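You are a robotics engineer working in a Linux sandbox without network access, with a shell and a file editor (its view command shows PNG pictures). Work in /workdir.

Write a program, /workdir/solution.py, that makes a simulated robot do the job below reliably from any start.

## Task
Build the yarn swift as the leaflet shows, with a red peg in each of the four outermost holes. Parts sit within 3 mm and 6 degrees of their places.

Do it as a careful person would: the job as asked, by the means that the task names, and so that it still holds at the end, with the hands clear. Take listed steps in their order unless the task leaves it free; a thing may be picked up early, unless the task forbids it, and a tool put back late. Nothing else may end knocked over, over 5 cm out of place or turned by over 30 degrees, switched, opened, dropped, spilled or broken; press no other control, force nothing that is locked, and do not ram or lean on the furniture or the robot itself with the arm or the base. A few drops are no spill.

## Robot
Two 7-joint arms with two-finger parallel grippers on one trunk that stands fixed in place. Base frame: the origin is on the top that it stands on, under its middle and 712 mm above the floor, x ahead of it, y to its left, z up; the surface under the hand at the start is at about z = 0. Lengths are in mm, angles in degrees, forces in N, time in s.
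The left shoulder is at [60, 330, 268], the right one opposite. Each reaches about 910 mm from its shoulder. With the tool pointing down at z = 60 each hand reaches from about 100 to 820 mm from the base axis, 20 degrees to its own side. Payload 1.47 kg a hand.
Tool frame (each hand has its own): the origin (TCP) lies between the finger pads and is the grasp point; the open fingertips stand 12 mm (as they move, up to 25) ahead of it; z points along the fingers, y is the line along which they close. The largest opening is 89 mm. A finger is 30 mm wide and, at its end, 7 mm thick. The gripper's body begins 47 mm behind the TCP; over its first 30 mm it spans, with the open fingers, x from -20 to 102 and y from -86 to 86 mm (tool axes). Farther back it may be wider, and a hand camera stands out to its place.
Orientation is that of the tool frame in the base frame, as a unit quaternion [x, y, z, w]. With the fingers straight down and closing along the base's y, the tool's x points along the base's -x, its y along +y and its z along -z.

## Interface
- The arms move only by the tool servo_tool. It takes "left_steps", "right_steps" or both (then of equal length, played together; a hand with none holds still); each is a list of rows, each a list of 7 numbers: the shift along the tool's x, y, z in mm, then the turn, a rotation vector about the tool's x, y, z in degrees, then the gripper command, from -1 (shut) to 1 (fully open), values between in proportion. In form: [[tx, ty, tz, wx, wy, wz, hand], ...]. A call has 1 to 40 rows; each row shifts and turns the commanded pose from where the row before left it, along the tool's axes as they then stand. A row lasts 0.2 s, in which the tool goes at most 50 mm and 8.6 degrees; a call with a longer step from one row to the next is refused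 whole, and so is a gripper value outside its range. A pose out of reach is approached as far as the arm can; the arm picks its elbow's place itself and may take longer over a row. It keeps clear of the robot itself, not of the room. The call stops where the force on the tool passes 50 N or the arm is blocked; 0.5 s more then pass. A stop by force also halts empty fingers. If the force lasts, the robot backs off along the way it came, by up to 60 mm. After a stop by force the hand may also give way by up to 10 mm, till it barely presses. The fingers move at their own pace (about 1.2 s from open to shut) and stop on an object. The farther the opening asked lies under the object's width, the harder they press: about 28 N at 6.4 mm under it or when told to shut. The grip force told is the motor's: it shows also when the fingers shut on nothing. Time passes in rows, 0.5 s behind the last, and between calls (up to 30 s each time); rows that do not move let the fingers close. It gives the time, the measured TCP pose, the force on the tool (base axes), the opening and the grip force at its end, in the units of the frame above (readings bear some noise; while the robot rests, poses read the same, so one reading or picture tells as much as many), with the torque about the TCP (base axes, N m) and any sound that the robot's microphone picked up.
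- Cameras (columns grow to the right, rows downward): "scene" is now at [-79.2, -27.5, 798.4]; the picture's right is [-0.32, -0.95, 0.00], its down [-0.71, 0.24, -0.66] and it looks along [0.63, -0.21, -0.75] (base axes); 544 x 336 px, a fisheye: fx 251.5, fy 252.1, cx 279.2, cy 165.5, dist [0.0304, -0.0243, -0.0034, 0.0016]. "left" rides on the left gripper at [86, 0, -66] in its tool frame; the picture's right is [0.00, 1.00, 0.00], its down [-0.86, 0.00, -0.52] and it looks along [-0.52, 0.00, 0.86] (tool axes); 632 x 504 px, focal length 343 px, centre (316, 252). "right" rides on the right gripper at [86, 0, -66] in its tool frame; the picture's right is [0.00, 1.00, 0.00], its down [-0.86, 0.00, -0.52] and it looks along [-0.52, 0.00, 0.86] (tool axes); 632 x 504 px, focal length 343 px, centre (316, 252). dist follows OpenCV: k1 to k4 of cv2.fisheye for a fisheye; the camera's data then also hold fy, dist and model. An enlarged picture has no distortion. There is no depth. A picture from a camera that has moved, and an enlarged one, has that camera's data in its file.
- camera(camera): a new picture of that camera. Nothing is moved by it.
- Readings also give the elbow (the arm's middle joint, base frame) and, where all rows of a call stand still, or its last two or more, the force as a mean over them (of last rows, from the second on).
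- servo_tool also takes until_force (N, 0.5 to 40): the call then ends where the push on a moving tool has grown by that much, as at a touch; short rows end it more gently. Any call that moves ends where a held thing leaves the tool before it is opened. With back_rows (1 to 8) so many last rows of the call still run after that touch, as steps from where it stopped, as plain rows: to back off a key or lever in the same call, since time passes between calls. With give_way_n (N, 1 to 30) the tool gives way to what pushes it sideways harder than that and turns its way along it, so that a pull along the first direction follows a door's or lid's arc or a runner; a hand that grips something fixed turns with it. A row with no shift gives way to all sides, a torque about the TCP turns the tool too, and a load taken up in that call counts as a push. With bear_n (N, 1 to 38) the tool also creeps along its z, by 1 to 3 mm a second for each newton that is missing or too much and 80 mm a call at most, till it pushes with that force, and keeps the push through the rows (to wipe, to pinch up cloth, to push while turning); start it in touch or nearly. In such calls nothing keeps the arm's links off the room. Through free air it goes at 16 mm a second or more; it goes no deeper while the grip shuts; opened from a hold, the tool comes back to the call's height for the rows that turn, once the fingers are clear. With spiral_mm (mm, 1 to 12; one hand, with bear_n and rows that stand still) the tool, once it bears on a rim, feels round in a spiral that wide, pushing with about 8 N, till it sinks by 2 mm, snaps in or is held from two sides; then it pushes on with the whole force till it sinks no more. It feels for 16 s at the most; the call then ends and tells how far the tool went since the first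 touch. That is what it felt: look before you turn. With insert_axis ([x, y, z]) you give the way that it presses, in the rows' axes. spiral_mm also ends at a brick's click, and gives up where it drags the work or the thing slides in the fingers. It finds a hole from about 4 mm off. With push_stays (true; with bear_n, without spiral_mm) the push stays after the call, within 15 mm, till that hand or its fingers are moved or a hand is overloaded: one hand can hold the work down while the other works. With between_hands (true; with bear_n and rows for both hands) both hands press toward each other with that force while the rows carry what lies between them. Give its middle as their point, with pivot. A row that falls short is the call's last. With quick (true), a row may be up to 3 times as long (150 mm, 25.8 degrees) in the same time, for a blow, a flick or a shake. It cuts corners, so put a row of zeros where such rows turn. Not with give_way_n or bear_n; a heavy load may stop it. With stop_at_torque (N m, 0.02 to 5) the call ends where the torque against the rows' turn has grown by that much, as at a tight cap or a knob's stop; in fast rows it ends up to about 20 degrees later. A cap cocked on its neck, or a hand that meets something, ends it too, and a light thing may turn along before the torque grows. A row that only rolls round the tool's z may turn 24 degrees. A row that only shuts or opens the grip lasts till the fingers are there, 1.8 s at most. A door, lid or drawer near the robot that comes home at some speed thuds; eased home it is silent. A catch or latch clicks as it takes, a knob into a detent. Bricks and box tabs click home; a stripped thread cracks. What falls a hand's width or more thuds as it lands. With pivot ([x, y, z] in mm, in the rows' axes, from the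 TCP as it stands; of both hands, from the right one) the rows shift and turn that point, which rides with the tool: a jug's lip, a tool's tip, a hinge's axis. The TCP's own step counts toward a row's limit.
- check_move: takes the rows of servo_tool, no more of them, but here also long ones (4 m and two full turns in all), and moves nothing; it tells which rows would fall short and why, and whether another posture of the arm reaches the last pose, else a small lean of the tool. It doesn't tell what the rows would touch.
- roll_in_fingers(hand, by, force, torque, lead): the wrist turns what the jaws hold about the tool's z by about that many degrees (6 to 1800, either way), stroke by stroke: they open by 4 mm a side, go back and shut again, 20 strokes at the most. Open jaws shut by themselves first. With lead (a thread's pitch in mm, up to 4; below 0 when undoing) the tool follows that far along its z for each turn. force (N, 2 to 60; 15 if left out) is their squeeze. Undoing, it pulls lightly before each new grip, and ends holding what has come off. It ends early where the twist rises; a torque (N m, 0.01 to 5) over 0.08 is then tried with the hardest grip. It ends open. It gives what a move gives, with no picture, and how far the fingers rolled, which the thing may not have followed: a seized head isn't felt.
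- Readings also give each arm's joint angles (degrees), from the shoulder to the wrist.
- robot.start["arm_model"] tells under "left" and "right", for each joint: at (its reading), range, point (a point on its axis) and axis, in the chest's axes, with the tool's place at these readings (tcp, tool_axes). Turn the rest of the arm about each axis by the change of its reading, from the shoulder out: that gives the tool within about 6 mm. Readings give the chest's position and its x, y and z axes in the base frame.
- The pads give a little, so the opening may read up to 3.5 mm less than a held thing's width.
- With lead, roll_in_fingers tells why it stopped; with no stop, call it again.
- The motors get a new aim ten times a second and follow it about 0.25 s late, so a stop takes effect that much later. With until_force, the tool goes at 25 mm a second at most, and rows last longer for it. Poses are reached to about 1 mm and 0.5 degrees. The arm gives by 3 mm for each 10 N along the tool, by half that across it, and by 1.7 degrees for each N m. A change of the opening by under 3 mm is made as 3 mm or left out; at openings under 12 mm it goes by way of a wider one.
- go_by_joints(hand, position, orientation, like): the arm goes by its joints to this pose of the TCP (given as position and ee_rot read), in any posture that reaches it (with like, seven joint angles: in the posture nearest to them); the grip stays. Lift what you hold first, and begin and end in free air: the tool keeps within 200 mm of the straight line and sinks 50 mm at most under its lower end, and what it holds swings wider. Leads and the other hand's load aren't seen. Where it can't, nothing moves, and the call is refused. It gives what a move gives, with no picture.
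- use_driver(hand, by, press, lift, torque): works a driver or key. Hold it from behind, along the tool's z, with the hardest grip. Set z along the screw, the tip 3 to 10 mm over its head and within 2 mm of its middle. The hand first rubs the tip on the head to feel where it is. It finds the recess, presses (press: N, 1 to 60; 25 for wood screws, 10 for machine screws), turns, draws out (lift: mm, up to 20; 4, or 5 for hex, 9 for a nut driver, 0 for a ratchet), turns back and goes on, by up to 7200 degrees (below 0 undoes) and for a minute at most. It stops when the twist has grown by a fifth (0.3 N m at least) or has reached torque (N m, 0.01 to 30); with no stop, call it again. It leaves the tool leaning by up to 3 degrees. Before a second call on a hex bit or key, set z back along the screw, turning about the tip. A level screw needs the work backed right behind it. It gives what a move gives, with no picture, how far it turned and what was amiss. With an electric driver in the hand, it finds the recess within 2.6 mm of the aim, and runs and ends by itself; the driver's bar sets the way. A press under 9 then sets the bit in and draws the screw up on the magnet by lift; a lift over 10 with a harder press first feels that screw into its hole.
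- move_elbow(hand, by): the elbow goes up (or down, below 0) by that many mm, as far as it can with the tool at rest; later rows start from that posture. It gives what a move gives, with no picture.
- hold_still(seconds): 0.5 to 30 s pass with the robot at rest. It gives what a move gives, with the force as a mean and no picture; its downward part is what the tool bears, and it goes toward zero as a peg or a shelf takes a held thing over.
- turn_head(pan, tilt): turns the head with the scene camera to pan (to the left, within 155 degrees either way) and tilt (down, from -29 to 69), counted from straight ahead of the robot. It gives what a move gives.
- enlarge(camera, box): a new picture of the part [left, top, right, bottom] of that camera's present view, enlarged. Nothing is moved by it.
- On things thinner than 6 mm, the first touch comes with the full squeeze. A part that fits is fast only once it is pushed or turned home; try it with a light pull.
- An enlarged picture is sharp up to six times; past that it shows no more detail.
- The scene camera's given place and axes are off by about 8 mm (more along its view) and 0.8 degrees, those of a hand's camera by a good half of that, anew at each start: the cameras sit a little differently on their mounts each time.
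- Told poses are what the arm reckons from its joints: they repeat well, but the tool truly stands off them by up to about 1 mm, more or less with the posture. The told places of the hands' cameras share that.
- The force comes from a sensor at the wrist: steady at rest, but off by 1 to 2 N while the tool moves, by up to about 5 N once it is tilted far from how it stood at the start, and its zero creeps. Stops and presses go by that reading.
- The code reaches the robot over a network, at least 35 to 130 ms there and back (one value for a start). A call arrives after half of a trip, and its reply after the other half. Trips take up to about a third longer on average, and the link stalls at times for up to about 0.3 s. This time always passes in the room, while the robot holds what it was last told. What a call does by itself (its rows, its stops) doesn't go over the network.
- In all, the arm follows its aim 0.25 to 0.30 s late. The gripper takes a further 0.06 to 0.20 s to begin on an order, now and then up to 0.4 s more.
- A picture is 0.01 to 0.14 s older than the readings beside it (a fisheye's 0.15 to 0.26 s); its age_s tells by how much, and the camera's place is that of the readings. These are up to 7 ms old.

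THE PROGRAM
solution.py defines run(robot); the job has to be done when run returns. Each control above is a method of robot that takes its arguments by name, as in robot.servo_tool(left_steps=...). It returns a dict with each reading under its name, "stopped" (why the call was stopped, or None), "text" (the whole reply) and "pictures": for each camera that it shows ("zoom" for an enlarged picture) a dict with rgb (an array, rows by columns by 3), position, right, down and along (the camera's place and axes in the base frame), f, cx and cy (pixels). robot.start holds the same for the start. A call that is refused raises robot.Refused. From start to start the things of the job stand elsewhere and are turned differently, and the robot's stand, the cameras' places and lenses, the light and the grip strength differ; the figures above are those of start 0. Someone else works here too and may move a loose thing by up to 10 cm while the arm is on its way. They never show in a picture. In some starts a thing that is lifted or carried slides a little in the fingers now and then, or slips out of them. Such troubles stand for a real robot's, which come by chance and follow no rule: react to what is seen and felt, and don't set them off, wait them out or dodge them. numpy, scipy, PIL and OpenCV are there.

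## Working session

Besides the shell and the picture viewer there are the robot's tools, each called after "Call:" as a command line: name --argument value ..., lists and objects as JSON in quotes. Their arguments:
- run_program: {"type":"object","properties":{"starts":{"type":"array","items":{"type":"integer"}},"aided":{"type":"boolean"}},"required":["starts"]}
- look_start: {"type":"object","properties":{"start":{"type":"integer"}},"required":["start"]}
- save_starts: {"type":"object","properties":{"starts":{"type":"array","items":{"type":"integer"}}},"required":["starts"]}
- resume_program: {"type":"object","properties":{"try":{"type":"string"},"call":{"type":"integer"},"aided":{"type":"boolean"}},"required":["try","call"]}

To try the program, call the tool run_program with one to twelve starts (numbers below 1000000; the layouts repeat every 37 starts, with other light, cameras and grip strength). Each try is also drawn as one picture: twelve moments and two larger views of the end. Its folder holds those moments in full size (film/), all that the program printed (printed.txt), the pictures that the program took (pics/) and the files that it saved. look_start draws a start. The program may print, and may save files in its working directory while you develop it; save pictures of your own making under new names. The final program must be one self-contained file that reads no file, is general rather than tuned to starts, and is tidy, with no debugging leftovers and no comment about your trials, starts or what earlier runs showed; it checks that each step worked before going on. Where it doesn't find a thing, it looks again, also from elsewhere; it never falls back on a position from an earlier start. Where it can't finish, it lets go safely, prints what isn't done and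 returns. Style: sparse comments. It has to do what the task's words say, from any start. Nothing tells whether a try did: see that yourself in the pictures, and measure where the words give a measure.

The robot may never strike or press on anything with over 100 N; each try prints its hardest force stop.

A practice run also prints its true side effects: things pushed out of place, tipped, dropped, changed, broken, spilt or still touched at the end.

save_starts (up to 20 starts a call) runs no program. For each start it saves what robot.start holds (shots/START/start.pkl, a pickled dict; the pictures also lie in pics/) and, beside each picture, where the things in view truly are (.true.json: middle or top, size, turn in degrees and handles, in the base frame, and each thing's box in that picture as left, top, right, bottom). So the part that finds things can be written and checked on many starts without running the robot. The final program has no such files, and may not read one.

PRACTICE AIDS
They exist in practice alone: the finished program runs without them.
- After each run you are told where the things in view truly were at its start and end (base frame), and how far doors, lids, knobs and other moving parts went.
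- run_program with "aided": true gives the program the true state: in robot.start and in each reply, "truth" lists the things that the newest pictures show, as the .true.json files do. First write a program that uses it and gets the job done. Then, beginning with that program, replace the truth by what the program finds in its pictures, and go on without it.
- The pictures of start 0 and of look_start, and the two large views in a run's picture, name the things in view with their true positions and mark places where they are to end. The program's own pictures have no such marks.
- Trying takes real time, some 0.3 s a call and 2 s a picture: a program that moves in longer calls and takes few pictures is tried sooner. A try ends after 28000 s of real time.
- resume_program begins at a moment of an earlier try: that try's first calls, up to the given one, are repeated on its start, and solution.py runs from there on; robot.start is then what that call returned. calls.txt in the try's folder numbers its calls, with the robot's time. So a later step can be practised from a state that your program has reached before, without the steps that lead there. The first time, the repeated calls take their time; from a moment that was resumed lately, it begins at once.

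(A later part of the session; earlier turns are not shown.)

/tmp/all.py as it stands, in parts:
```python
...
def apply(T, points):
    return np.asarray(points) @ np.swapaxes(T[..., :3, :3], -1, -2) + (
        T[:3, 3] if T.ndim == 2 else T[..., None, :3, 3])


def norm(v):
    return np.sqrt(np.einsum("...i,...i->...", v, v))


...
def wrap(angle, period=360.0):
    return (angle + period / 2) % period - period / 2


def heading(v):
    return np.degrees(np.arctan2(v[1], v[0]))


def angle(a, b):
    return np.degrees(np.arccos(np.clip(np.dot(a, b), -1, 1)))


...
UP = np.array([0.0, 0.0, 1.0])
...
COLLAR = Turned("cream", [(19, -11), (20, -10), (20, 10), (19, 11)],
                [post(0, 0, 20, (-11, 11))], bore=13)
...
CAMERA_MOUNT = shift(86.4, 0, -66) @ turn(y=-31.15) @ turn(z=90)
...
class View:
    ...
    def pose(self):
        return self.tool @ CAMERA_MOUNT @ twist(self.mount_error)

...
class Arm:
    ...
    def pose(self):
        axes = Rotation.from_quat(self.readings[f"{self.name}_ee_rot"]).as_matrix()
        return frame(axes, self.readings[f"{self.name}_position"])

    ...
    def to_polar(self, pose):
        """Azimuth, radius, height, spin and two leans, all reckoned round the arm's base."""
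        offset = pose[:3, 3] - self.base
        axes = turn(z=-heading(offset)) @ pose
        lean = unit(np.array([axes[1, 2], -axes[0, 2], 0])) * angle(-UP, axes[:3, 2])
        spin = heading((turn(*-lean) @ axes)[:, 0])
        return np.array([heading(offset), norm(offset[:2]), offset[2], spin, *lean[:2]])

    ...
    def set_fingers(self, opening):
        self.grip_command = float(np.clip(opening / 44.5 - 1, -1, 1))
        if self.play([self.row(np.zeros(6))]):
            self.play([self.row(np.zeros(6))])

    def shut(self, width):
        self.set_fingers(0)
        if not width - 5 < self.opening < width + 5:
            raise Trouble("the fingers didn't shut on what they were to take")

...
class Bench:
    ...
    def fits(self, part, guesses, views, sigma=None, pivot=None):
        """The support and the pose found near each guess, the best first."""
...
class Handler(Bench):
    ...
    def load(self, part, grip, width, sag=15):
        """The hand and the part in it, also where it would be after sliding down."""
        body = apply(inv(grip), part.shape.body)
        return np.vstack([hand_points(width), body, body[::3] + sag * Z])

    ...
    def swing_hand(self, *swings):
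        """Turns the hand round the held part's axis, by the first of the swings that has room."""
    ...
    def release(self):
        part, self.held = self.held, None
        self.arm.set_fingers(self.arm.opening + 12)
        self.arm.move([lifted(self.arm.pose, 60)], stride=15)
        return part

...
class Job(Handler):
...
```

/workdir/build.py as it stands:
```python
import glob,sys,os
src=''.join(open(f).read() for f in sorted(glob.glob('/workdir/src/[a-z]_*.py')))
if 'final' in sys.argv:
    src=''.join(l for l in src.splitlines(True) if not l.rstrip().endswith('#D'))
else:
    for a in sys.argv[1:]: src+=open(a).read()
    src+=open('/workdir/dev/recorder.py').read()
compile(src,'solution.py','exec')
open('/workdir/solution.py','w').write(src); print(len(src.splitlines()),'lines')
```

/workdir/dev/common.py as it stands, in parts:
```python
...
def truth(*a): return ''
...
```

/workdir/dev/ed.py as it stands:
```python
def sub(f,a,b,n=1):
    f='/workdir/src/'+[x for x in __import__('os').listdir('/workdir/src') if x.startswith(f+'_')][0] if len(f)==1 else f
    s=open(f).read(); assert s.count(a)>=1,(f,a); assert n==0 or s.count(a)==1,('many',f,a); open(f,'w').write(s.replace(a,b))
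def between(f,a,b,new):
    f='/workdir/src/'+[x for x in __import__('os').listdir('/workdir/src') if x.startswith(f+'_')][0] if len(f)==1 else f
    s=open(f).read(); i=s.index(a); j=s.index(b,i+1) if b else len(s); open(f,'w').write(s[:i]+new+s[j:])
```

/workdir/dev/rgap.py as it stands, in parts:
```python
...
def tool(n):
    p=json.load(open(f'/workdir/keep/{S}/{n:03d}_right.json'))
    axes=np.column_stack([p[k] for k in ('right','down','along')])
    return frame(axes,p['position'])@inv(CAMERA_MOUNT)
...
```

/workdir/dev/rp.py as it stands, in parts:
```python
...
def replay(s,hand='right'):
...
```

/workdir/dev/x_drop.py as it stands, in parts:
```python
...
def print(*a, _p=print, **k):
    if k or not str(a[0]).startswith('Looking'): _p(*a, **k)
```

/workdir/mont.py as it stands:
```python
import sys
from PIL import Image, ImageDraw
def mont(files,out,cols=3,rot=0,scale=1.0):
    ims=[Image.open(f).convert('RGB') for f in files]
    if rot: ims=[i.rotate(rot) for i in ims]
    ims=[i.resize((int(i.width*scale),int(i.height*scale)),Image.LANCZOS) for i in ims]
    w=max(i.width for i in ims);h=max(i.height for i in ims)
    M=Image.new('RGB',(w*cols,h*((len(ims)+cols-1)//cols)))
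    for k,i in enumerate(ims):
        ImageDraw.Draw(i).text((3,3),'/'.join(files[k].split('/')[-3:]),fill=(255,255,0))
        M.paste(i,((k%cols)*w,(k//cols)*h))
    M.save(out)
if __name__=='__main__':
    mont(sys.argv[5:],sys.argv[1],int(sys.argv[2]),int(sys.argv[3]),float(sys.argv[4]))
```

```bash
cd /workdir && P=keep/104_203/pics; python mont.py /tmp/m203.png 4 0 0.6 $P/248_right.png $P/252_right.png $P/260_right.png $P/272_right.png $P/276_right.png $P/280_right.png $P/285_right.png $P/289_right.png $P/309_right.png $P/315_right.png $P/320_right.png $P/328_right.png; awk '$1>=205 && $1<=262' keep/104_203/calls.txt | awk '{printf "%s:%s:%s ", $1,$2,substr($4,1,5)}'
```

```text
205:279.9:servo 206:280.1:camer 207:280.2:enlar 208:282.9:servo 209:283.1:camer 210:283.2:enlar 211:292.1:servo 212:299.6:servo 213:299.6:camer 214:299.8:enlar 215:302.5:servo 216:303.9:servo 217:305.2:servo 218:305.3:camer 219:305.4:enlar 220:306.9:servo 221:309.0:servo 222:309.1:camer 223:309.2:enlar 224:310.6:move_ 225:311.2:check 226:312.4:servo 227:312.6:check 228:316.4:servo 229:316.5:camer 230:316.6:enlar 231:319.5:servo 232:319.6:camer 233:319.7:enlar 234:322.7:servo 235:324.1:servo 236:326.1:servo 237:326.2:camer 238:326.3:enlar 239:326.5:check 240:330.4:servo 241:330.4:camer 242:330.6:enlar 243:333.6:servo 244:333.7:camer 245:333.8:enlar 246:342.8:servo 247:350.3:servo 248:350.4:camer 249:350.5:enlar 250:352.9:servo 251:354.1:servo 252:354.2:camer 253:354.3:enlar 254:356.1:servo 255:358.1:servo 256:358.2:camer 257:358.3:enlar 258:359.7:move_ 259:360.7:check 260:361.9:servo 261:362.0:check 262:365.2:servo 
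```

View /tmp/m203.png

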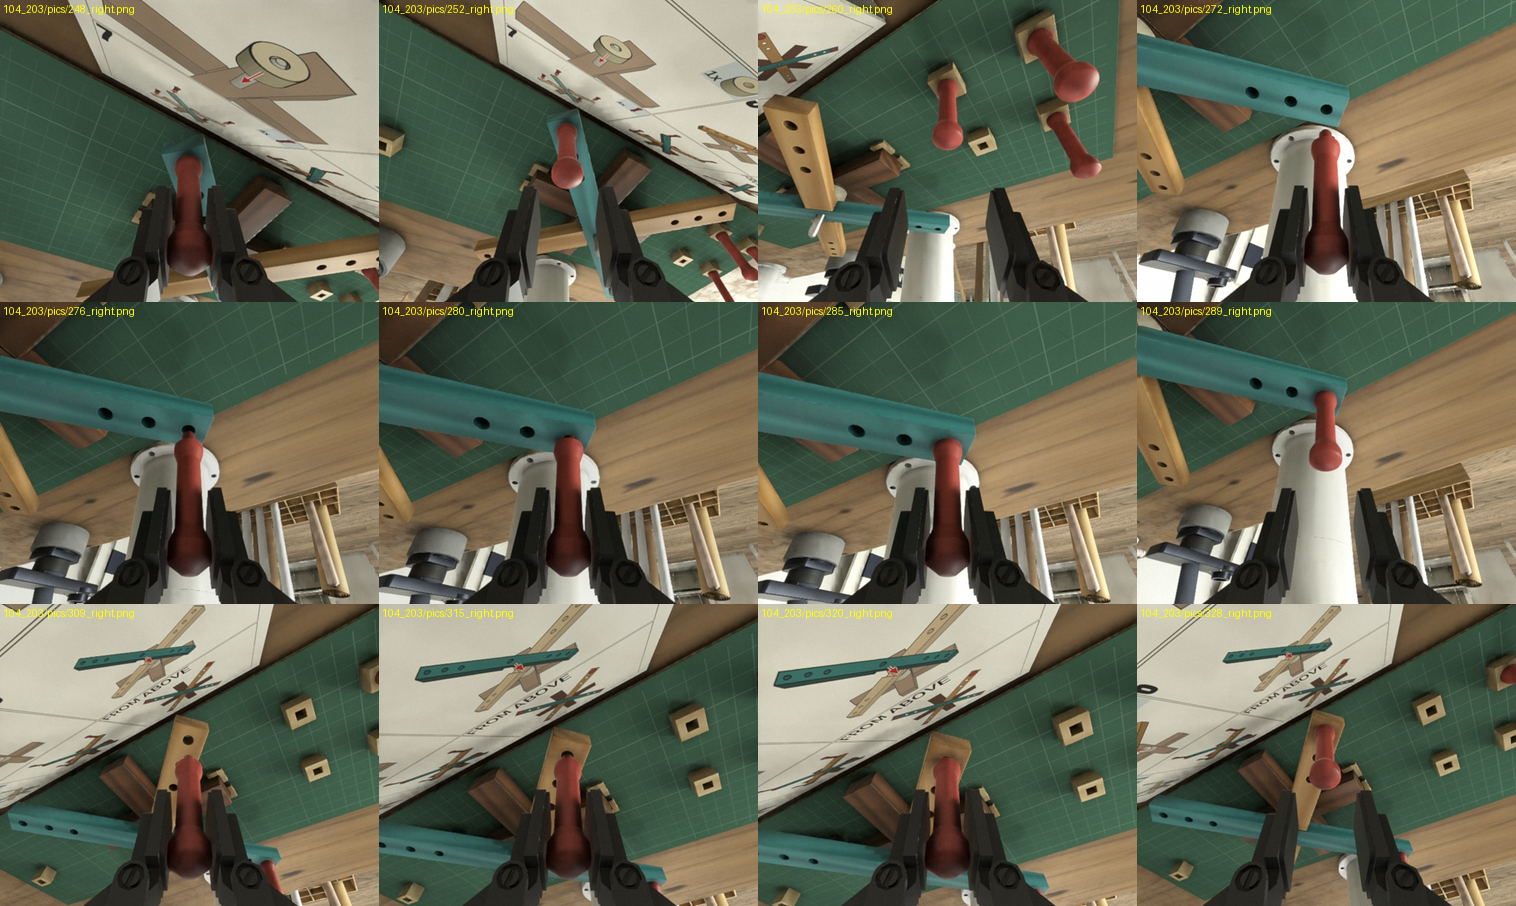

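```bash
cd /workdir; python build.py
```

```text
2125 lines
```

Call:
run_program --starts '[198,204,203]' --aided true

```text
start 198: the program ran to its end; ended at 605 s after 405 calls; force stops 0; side effects: none; picture: runs/105_start198/film.png
truly, at the start (base frame, mm): swift cross foot middle [320.0, -83.0, 18.0], turned 93.0 degrees; swift spindle middle [255.0, -50.0, 50.0], turned -90.0 degrees; swift collar middle [386.0, -19.0, 17.0], turned -132.0 degrees; plain swift arm middle [150.0, -155.0, 15.0], turned -90.0 degrees; teal swift arm middle [150.0, -545.0, 15.0], turned -90.0 degrees; swift peg middle [255.0, -580.0, 53.0], turned -90.0 degrees; swift peg middle [255.0, -665.0, 53.0], turned -90.0 degrees; swift peg middle [345.0, -580.0, 53.0], turned -90.0 degrees; swift peg middle [345.0, -665.0, 53.0], turned -90.0 degrees; felt pen middle [612.0, -124.0, 298.0], turned 56.0 degrees; jute pouch middle [635.0, -93.0, 310.0], turned -90.0 degrees; sealed crayon case middle [625.0, 136.0, 422.0], turned -90.0 degrees; twine roll middle [623.0, -333.0, 322.0], turned -90.0 degrees; twine roll middle [623.0, -333.0, 246.0], turned -90.0 degrees; yarn swift leaflet middle [510.0, -350.0, 133.0], turned -90.0 degrees; twine roll middle [623.0, -397.0, 322.0], turned -90.0 degrees
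truly, at the end (base frame, mm): swift cross foot middle [285.0, -350.0, 18.0], turned 0.0 degrees; swift spindle middle [285.0, -350.0, 54.0], turned -149.0 degrees; swift collar middle [285.0, -350.0, 41.0], turned 136.0 degrees; plain swift arm middle [285.0, -350.0, 61.0], turned 135.0 degrees; teal swift arm middle [285.0, -350.0, 61.0], turned 45.0 degrees; swift peg middle [401.0, -233.0, 101.0], turned -4.0 degrees; swift peg middle [401.0, -467.0, 101.0], turned -45.0 degrees; swift peg middle [169.0, -467.0, 101.0], turned -105.0 degrees; swift peg middle [169.0, -234.0, 101.0], turned 0.0 degrees; coloured pencil middle [610.0, -701.0, 308.0], turned -133.0 degrees; coloured pencil middle [617.0, -671.0, 307.0], turned 117.0 degrees; coloured pencil middle [616.0, -728.0, 307.0], turned -155.0 degrees; paper towel roll middle [590.0, 433.0, 302.0], turned 90.0 degrees; jute pouch middle [635.0, -692.0, 310.0], turned -90.0 degrees; coloured pencil middle [654.0, -683.0, 310.0], turned -10.0 degrees; felt pen middle [611.0, -882.0, 305.0], turned -52.0 degrees
truly, parts that move: left socket flap turns from 0 (shut) to 95 (open) degrees: -0 at the start, -0 to -0 on the way, -0 at the end
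Looking again: stopped in row 20 (right hand): the held thing left the tool; the commanded pose is now the measured one
Looking again: stopped in row 6 (right hand): the held thing left the tool; the commanded pose is now the measured one
The yarn swift is built.

start 204: the program ran to its end; ended at 651 s after 455 calls; force stops 0; side effects: none; picture: runs/105_start204/film.png
truly, at the start (base frame, mm): swift cross foot middle [308.0, 40.0, 17.0], turned -18.0 degrees; swift collar middle [218.0, -171.0, 17.0], turned -52.0 degrees; plain swift arm middle [150.0, -155.0, 15.0], turned -90.0 degrees; teal swift arm middle [159.0, -614.0, 15.0], turned -103.0 degrees; swift peg middle [255.0, -580.0, 53.0], turned -90.0 degrees; swift peg middle [255.0, -665.0, 53.0], turned -90.0 degrees; swift peg middle [345.0, -580.0, 53.0], turned -90.0 degrees; swift peg middle [345.0, -665.0, 53.0], turned -90.0 degrees; felt pen middle [612.0, -80.0, 302.0], turned -99.0 degrees; felt pen middle [612.0, -95.0, 302.0], turned 50.0 degrees; felt pen middle [612.0, -124.0, 298.0], turned 56.0 degrees; jute pouch middle [635.0, -93.0, 310.0], turned -90.0 degrees; felt pen middle [629.0, -113.0, 295.0], turned -165.0 degrees; sealed crayon case middle [625.0, 136.0, 422.0], turned -90.0 degrees; twine roll middle [623.0, -333.0, 322.0], turned -90.0 degrees; twine roll middle [623.0, -333.0, 246.0], turned -90.0 degrees
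truly, at the end (base frame, mm): swift cross foot middle [285.0, -350.0, 18.0], turned 0.0 degrees; swift spindle middle [285.0, -350.0, 54.0], turned -148.0 degrees; swift collar middle [285.0, -350.0, 41.0], turned -89.0 degrees; plain swift arm middle [286.0, -350.0, 61.0], turned 135.0 degrees; teal swift arm middle [285.0, -350.0, 61.0], turned 45.0 degrees; swift peg middle [403.0, -234.0, 101.0], turned -15.0 degrees; swift peg middle [402.0, -467.0, 101.0], turned -44.0 degrees; swift peg middle [168.0, -466.0, 101.0], turned -106.0 degrees; swift peg middle [169.0, -234.0, 101.0], turned 0.0 degrees; coloured pencil middle [610.0, -701.0, 308.0], turned -133.0 degrees; coloured pencil middle [610.0, -721.0, 308.0], turned -146.0 degrees; coloured pencil middle [617.0, -671.0, 307.0], turned 117.0 degrees; coloured pencil middle [616.0, -728.0, 307.0], turned -155.0 degrees; paper towel roll middle [590.0, 433.0, 302.0], turned 90.0 degrees; jute pouch middle [635.0, -692.0, 310.0], turned -90.0 degrees; coloured pencil middle [654.0, -683.0, 310.0], turned -10.0 degrees
truly, parts that move: left socket flap turns from 0 (shut) to 95 (open) degrees: -0 at the start, -0 to -0 on the way, -0 at the end
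Looking again: stopped in row 7 (right hand): the held thing left the tool; the commanded pose is now the measured one
Looking again: the fingers didn't shut on what they were to take
The yarn swift is built.

start 203: the program ran to its end; ended at 481 s after 337 calls; force stops 0; side effects: none; picture: runs/105_start203/film.png
truly, at the start (base frame, mm): swift cross foot middle [384.0, -6.0, 18.0], turned -176.0 degrees; swift collar middle [293.0, -135.0, 17.0], turned -178.0 degrees; plain swift arm middle [166.0, -62.0, 15.0], turned 88.0 degrees; teal swift arm middle [204.0, -573.0, 15.0], turned 90.0 degrees; swift peg middle [255.0, -530.0, 53.0], turned -90.0 degrees; swift peg middle [255.0, -615.0, 53.0], turned -90.0 degrees; swift peg middle [345.0, -530.0, 53.0], turned -90.0 degrees; swift peg middle [345.0, -615.0, 53.0], turned -90.0 degrees; jute pouch middle [635.0, -43.0, 310.0], turned -90.0 degrees; twine roll middle [624.0, -283.0, 322.0], turned -90.0 degrees; twine roll middle [624.0, -283.0, 246.0], turned -90.0 degrees; yarn swift leaflet middle [510.0, -300.0, 133.0], turned -90.0 degrees; twine roll middle [624.0, -347.0, 322.0], turned -90.0 degrees; big clear tub middle [624.0, -347.0, 296.0], turned -90.0 degrees; sealed crayon case middle [625.0, 187.0, 422.0], turned -90.0 degrees; big tub lid middle [624.0, -347.0, 394.0], turned -90.0 degrees
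truly, at the end (base frame, mm): swift cross foot middle [285.0, -299.0, 18.0], turned -180.0 degrees; swift spindle middle [286.0, -299.0, 54.0], turned -137.0 degrees; swift collar middle [285.0, -299.0, 41.0], turned 136.0 degrees; plain swift arm middle [286.0, -299.0, 61.0], turned -44.0 degrees; teal swift arm middle [286.0, -299.0, 61.0], turned -135.0 degrees; swift peg middle [402.0, -181.0, 101.0], turned -14.0 degrees; swift peg middle [404.0, -415.0, 101.0], turned -44.0 degrees; swift peg middle [170.0, -416.0, 101.0], turned -89.0 degrees; swift peg middle [169.0, -184.0, 101.0], turned 15.0 degrees; coloured pencil middle [610.0, -651.0, 308.0], turned -133.0 degrees; coloured pencil middle [617.0, -620.0, 307.0], turned 117.0 degrees; coloured pencil middle [616.0, -678.0, 307.0], turned -155.0 degrees; paper towel roll middle [590.0, 483.0, 302.0], turned 90.0 degrees; jute pouch middle [635.0, -642.0, 310.0], turned -90.0 degrees; coloured pencil middle [654.0, -633.0, 310.0], turned -10.0 degrees; felt pen middle [612.0, -832.0, 305.0], turned -52.0 degrees
truly, parts that move: left socket flap turns from 0 (shut) to 95 (open) degrees: -0 at the start, -0 to -0 on the way, -0 at the end
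The yarn swift is built.
```

```bash
cd /workdir; grep -h "felt" runs/099*/log.txt runs/100*/log.txt runs/105*/log.txt | cut -c1-150; cat > /tmp/c198.py <<'EOF'
exec(open('/workdir/dev/rp.py').read())
import json
for s in ('104_198','104_204','104_203'):
    D=f'/workdir/keep/{s}/'
    N=sorted(int(os.path.basename(f).split('_')[0]) for f in glob.glob(D+'pics/*_right.json'))
    print(s)
    for n in N:
        if 60<n<200:
            p=json.load(open(D+'pics/%03d_right.json'%n))
            R=np.column_stack([p[k] for k in ('right','down','along')])@CAMERA_MOUNT[:3,:3].T
            t=np.array(p['position'])-R@CAMERA_MOUNT[:3,3]
            if abs(t[0]-285)<25 and abs(t[1]+(300 if '203' in s else 350))<25 and t[2]<135: print('  ',n,t.round(1),'yaw y %.1f'%heading(R[:,1]),'lean %.0f'%angle(R[:,2],-UP))
EOF
python /tmp/c198.py
```

```text
[138 213] felt [-119.9   40.  -108.9   39.1] 14 -13.9 T [285.0, -250.0, 41.0] 61.0/0 e[0.1 0.3 0.6]
[160 214] felt [-105.2   40.   -94.1   39.6] 33 12.0 T [284.0, -150.0, 41.0] -103.0/0 e[1.  0.2 0.5]
[183 276] felt [-134.9   36.9 -124.    39.2] 23 22.1 T [285.0, -350.0, 41.0] 68.0/0 e[ 0.1 -0.8  0.7]
[256 354] felt [-75.   38.  -64.   39.6] 33 11.9 T [284.0, -351.0, 41.0] -148.0/0 e[ 0.4 -0.   0.5]
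[116 175] felt [-44.7  37.1 -33.5  39. ] 24 21.5 T [285.0, -350.0, 41.0] -68.0/0 e[0.6 0.8 0.6]
[290 423] felt [-104.4   39.1  -93.4   36.8] 19 -18.7 T [285.0, -349.0, 41.0] 19.0/0 e[ 0.7 -0.3  0.7]
[128 177] felt [-104.9   39.5  -93.9   38.4] 24 21.0 T [284.0, -350.0, 41.0] 26.0/1 e[0.  0.1 0.7]
[140 200] felt [-45.   40.1 -34.   39.1] 44 1.3 T [282.0, -249.0, 41.0] 93.0/0 e[0.8 0.5 0.7]
[163 234] felt [-105.1   40.   -94.    39.1] 29 16.1 T [284.0, -150.0, 41.0] -104.0/0 e[0.9 0.1 0.4]
[150 215] felt [-90.   39.3 -78.9  37.2] 35 10.2 T [284.0, -350.0, 41.0] -54.0/0 e[1.4 0.  0.5]
[119 174] felt [-90.7  40.  -79.9  38.7] 41 3.6 T [285.0, -350.0, 41.0] 177.0/0 e[ 0.1 -0.2  1. ]
[127 188] felt [-44.5  38.9 -33.3  37.7] 32 13.6 T [284.0, -149.0, 41.0] 76.0/0 e[0.6 0.5 0.6]
[125 183] felt [-134.7   39.1 -123.6   40. ] 12 -12.0 T [285.0, -349.0, 41.0] 12.0/0 e[ 0.1 -0.5  0.7]
[122 173] felt [-150.4   39.9 -139.4   39.3] 30 14.9 T [284.0, -350.0, 41.0] -60.0/0 e[ 0.4 -0.8  0.4]
[306 411] felt [-90.5  38.  -79.4  38.5] 26 18.7 T [284.0, -350.0, 41.0] -63.0/0 e[ 1.  -0.1  0.5]
[113 173] felt [-105.4   39.6  -94.4   38.4] 24 21.0 T [286.0, -349.0, 41.0] -65.0/0 e[ 0.1 -0.2  0.6]
[183 272] felt [-45.   39.3 -33.9  40. ] 11 -10.9 T [285.0, -350.0, 41.0] 147.0/0 e[ 0.3 -0.1  0.5]
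[113 165] felt [-74.8  39.6 -63.6  39.6] 21 -20.6 T [284.0, -298.0, 41.0] 156.0/0 e[1.4 0.1 0.8]
[129 187] felt [-89.9  39.7 -79.1  38.4] 39 6.1 T [284.0, -350.0, 41.0] -95.0/0 e[ 0.7 -0.4  0.3]
104_198
   95 [ 285.4 -350.1  110.1] yaw y -90.1 lean 1
   98 [ 285.6 -349.4   86.9] yaw y -90.1 lean 0
   128 [ 284.6 -349.3  129.2] yaw y -90.6 lean 1
   132 [ 286.4 -349.8   58.7] yaw y -90.6 lean 0
   139 [ 285.4 -349.5   59. ] yaw y -81.9 lean 1
   144 [ 285.1 -349.2  118.8] yaw y -81.8 lean 0
104_204
   103 [ 283.2 -349.4  134.6] yaw y -90.0 lean 0
   107 [ 283.2 -349.4  109.3] yaw y -90.0 lean 0
   110 [ 283.5 -350.3  109.6] yaw y -90.5 lean 0
   113 [ 282.9 -349.8  108.9] yaw y -90.0 lean 0
   117 [ 283.6 -349.4   86. ] yaw y -90.0 lean 0
   146 [ 283.2 -349.9  128.8] yaw y -90.0 lean 0
   150 [ 283.2 -349.8   58.1] yaw y -90.0 lean 0
   158 [ 282.9 -349.8  116.2] yaw y -66.8 lean 1
104_203
   92 [ 283.9 -299.1  110.7] yaw y -74.7 lean 0
   96 [ 285.  -298.7   86.7] yaw y -74.7 lean 0
   125 [ 284.6 -299.2  130.2] yaw y -75.1 lean 0
   128 [ 283.7 -298.3  128.6] yaw y -75.1 lean 0
   132 [ 285.  -297.6   58.4] yaw y -75.1 lean 1
   141 [ 285.1 -297.3  118.2] yaw y -81.1 lean 0
```

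```bash
cd /workdir && cat > /tmp/r203b.py <<'EOF'
exec(open('/workdir/dev/rp.py').read())
def note(*a): pass
import json
for s in sys.argv[1:]:
    j,V=replay(s)
    for p,seat in zip(j.parts[1:6],j.stack): p.pose=seat.pose
    D=f'/workdir/keep/{s}/pics/'
    N=sorted(int(os.path.basename(f).split('_')[0]) for f in glob.glob(D+'*_right.json'))
    teal=j.parts[5]; hub=j.foot.centre; print(s); k=0
    for n in N:
        if n<200 or not os.path.exists(D+'%03d_zoom.json'%(n+1)): continue
        v=V(n,21); t=v.tool[:3,3]; d=(t-hub)[:2]
        if abs(norm(d)-165)<8 and d[0]*d[1]>0 and t[2]<200:
            op=21 if t[2]<186 else 33
            views=[V(n,op),V(n+1,op)]
            best=j.fits(teal,[teal.pose],views,(1.5,1.5,0.3,0.7,2,1.5))[0]
            P=best[1]; e=apply(P,np.array([(165,0,0),(-165,0,0.)])); e=e[np.argsort(-e[:,0])]
            print('  ',n,'far' if d[0]>0 else 'near','tcp z %.1f'%t[2],'share %.2f'%best[0],'far end %.1f near end %.1f'%tuple(e[:,2]))
            k+=1
            if k>9: break
EOF
timeout 550 python /tmp/r203b.py 104_203 104_204 104_208
```

```text
104_203
   235 far tcp z 178.2 share 0.61 far end 62.7 near end 59.1
   238 far tcp z 155.8 share 0.55 far end 60.8 near end 61.1
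   243 far tcp z 144.5 share 0.51 far end 60.7 near end 61.1
   248 far tcp z 133.2 share 0.45 far end 59.4 near end 62.5
   252 far tcp z 193.4 share 0.54 far end 63.8 near end 58.3
   272 near tcp z 178.7 share 0.96 far end 61.5 near end 60.4
   276 near tcp z 154.2 share 0.84 far end 61.4 near end 60.5
   280 near tcp z 143.5 share 0.80 far end 62.1 near end 59.9
   285 near tcp z 135.2 share 0.79 far end 61.9 near end 60.0
   289 near tcp z 194.6 share 0.79 far end 61.2 near end 60.5
104_204
   249 far tcp z 181.6 share 0.65 far end 63.1 near end 58.8
   252 far tcp z 150.9 share 0.61 far end 62.8 near end 59.2
   255 far tcp z 152.8 share 0.59 far end 60.3 near end 61.6
   260 far tcp z 142.4 share 0.52 far end 64.0 near end 58.1
   264 far tcp z 133.8 share 0.45 far end 63.0 near end 59.1
   268 far tcp z 193.5 share 0.56 far end 64.3 near end 57.9
   289 near tcp z 176.3 share 0.97 far end 63.6 near end 58.1
   292 near tcp z 150.8 share 0.89 far end 62.1 near end 59.7
   297 near tcp z 140.4 share 0.87 far end 62.2 near end 59.3
   302 near tcp z 133.6 share 0.86 far end 62.3 near end 59.3
104_208
   230 far tcp z 177.5 share 0.66 far end 62.2 near end 59.8
   233 far tcp z 153.8 share 0.54 far end 60.9 near end 61.0
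   237 far tcp z 152.2 share 0.51 far end 60.5 near end 61.4
   240 far tcp z 152.2 share 0.51 far end 60.7 near end 61.2
   245 far tcp z 142.1 share 0.54 far end 63.1 near end 59.0
   249 far tcp z 133.5 share 0.46 far end 63.0 near end 59.1
   253 far tcp z 193.7 share 0.64 far end 60.2 near end 61.6
   273 near tcp z 178.1 share 0.96 far end 61.6 near end 59.8
   276 near tcp z 152.4 share 0.92 far end 61.3 near end 60.2
   281 near tcp z 142.8 share 0.88 far end 61.5 near end 59.8
```

```bash
cd /workdir && python - <<'EOF'
exec(open('/workdir/dev/ed.py').read())
between('g','    def turn_collar(self):','    def release(self):','''    def feel_collar(self):
        """Feels with a second grip where the collar's corners are; gives their turn to the arms."""
        arm, width = self.arm, 2 * COLLAR.half[0]
        felt = [(heading(arm.pose[:, 1]), arm.opening)]
        arm.set_fingers(width + 10)
        self.swing_hand(11, -11)
        arm.shut(width)
        self.in_hand = inv(arm.pose) @ self.held.pose
        felt.append((heading(arm.pose[:, 1]), arm.opening))
        ways, openings = np.transpose(felt)
        corner = min(range(45), key=lambda yaw: norm(
            width * np.cos(np.radians(wrap(ways - yaw, 45))) - openings))
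        note('felt', np.array(felt).ravel(), corner, truth(self.held, self.held.pose))  #D
        return wrap(heading(self.stack[3].pose[:, 0]) - corner, 45)

    def turn_collar(self):
        """The collar looks round but has eight flats, and over a flat the teal arm rests tilted."""
        for attempt in range(4):
            swing = self.feel_collar()
            if attempt and abs(swing) < 7:
                return
            self.swing_hand(swing, swing - 45 * np.sign(swing))

''')
EOF
cat > dev/x_collar.py <<'EOF'

_ins = Job.insert
def _insert(self, seat):
    shape = self.held.shape
    _ins(self, seat)
    if shape is COLLAR and seat.base:
        note('COLLAR', truth(self.parts[3], self.parts[3].pose), self.arm.to_polar(self.arm.pose))
        raise SystemError('stop')
Job.insert = _insert
EOF
python build.py dev/x_collar.py
```

```text
2138 lines
```

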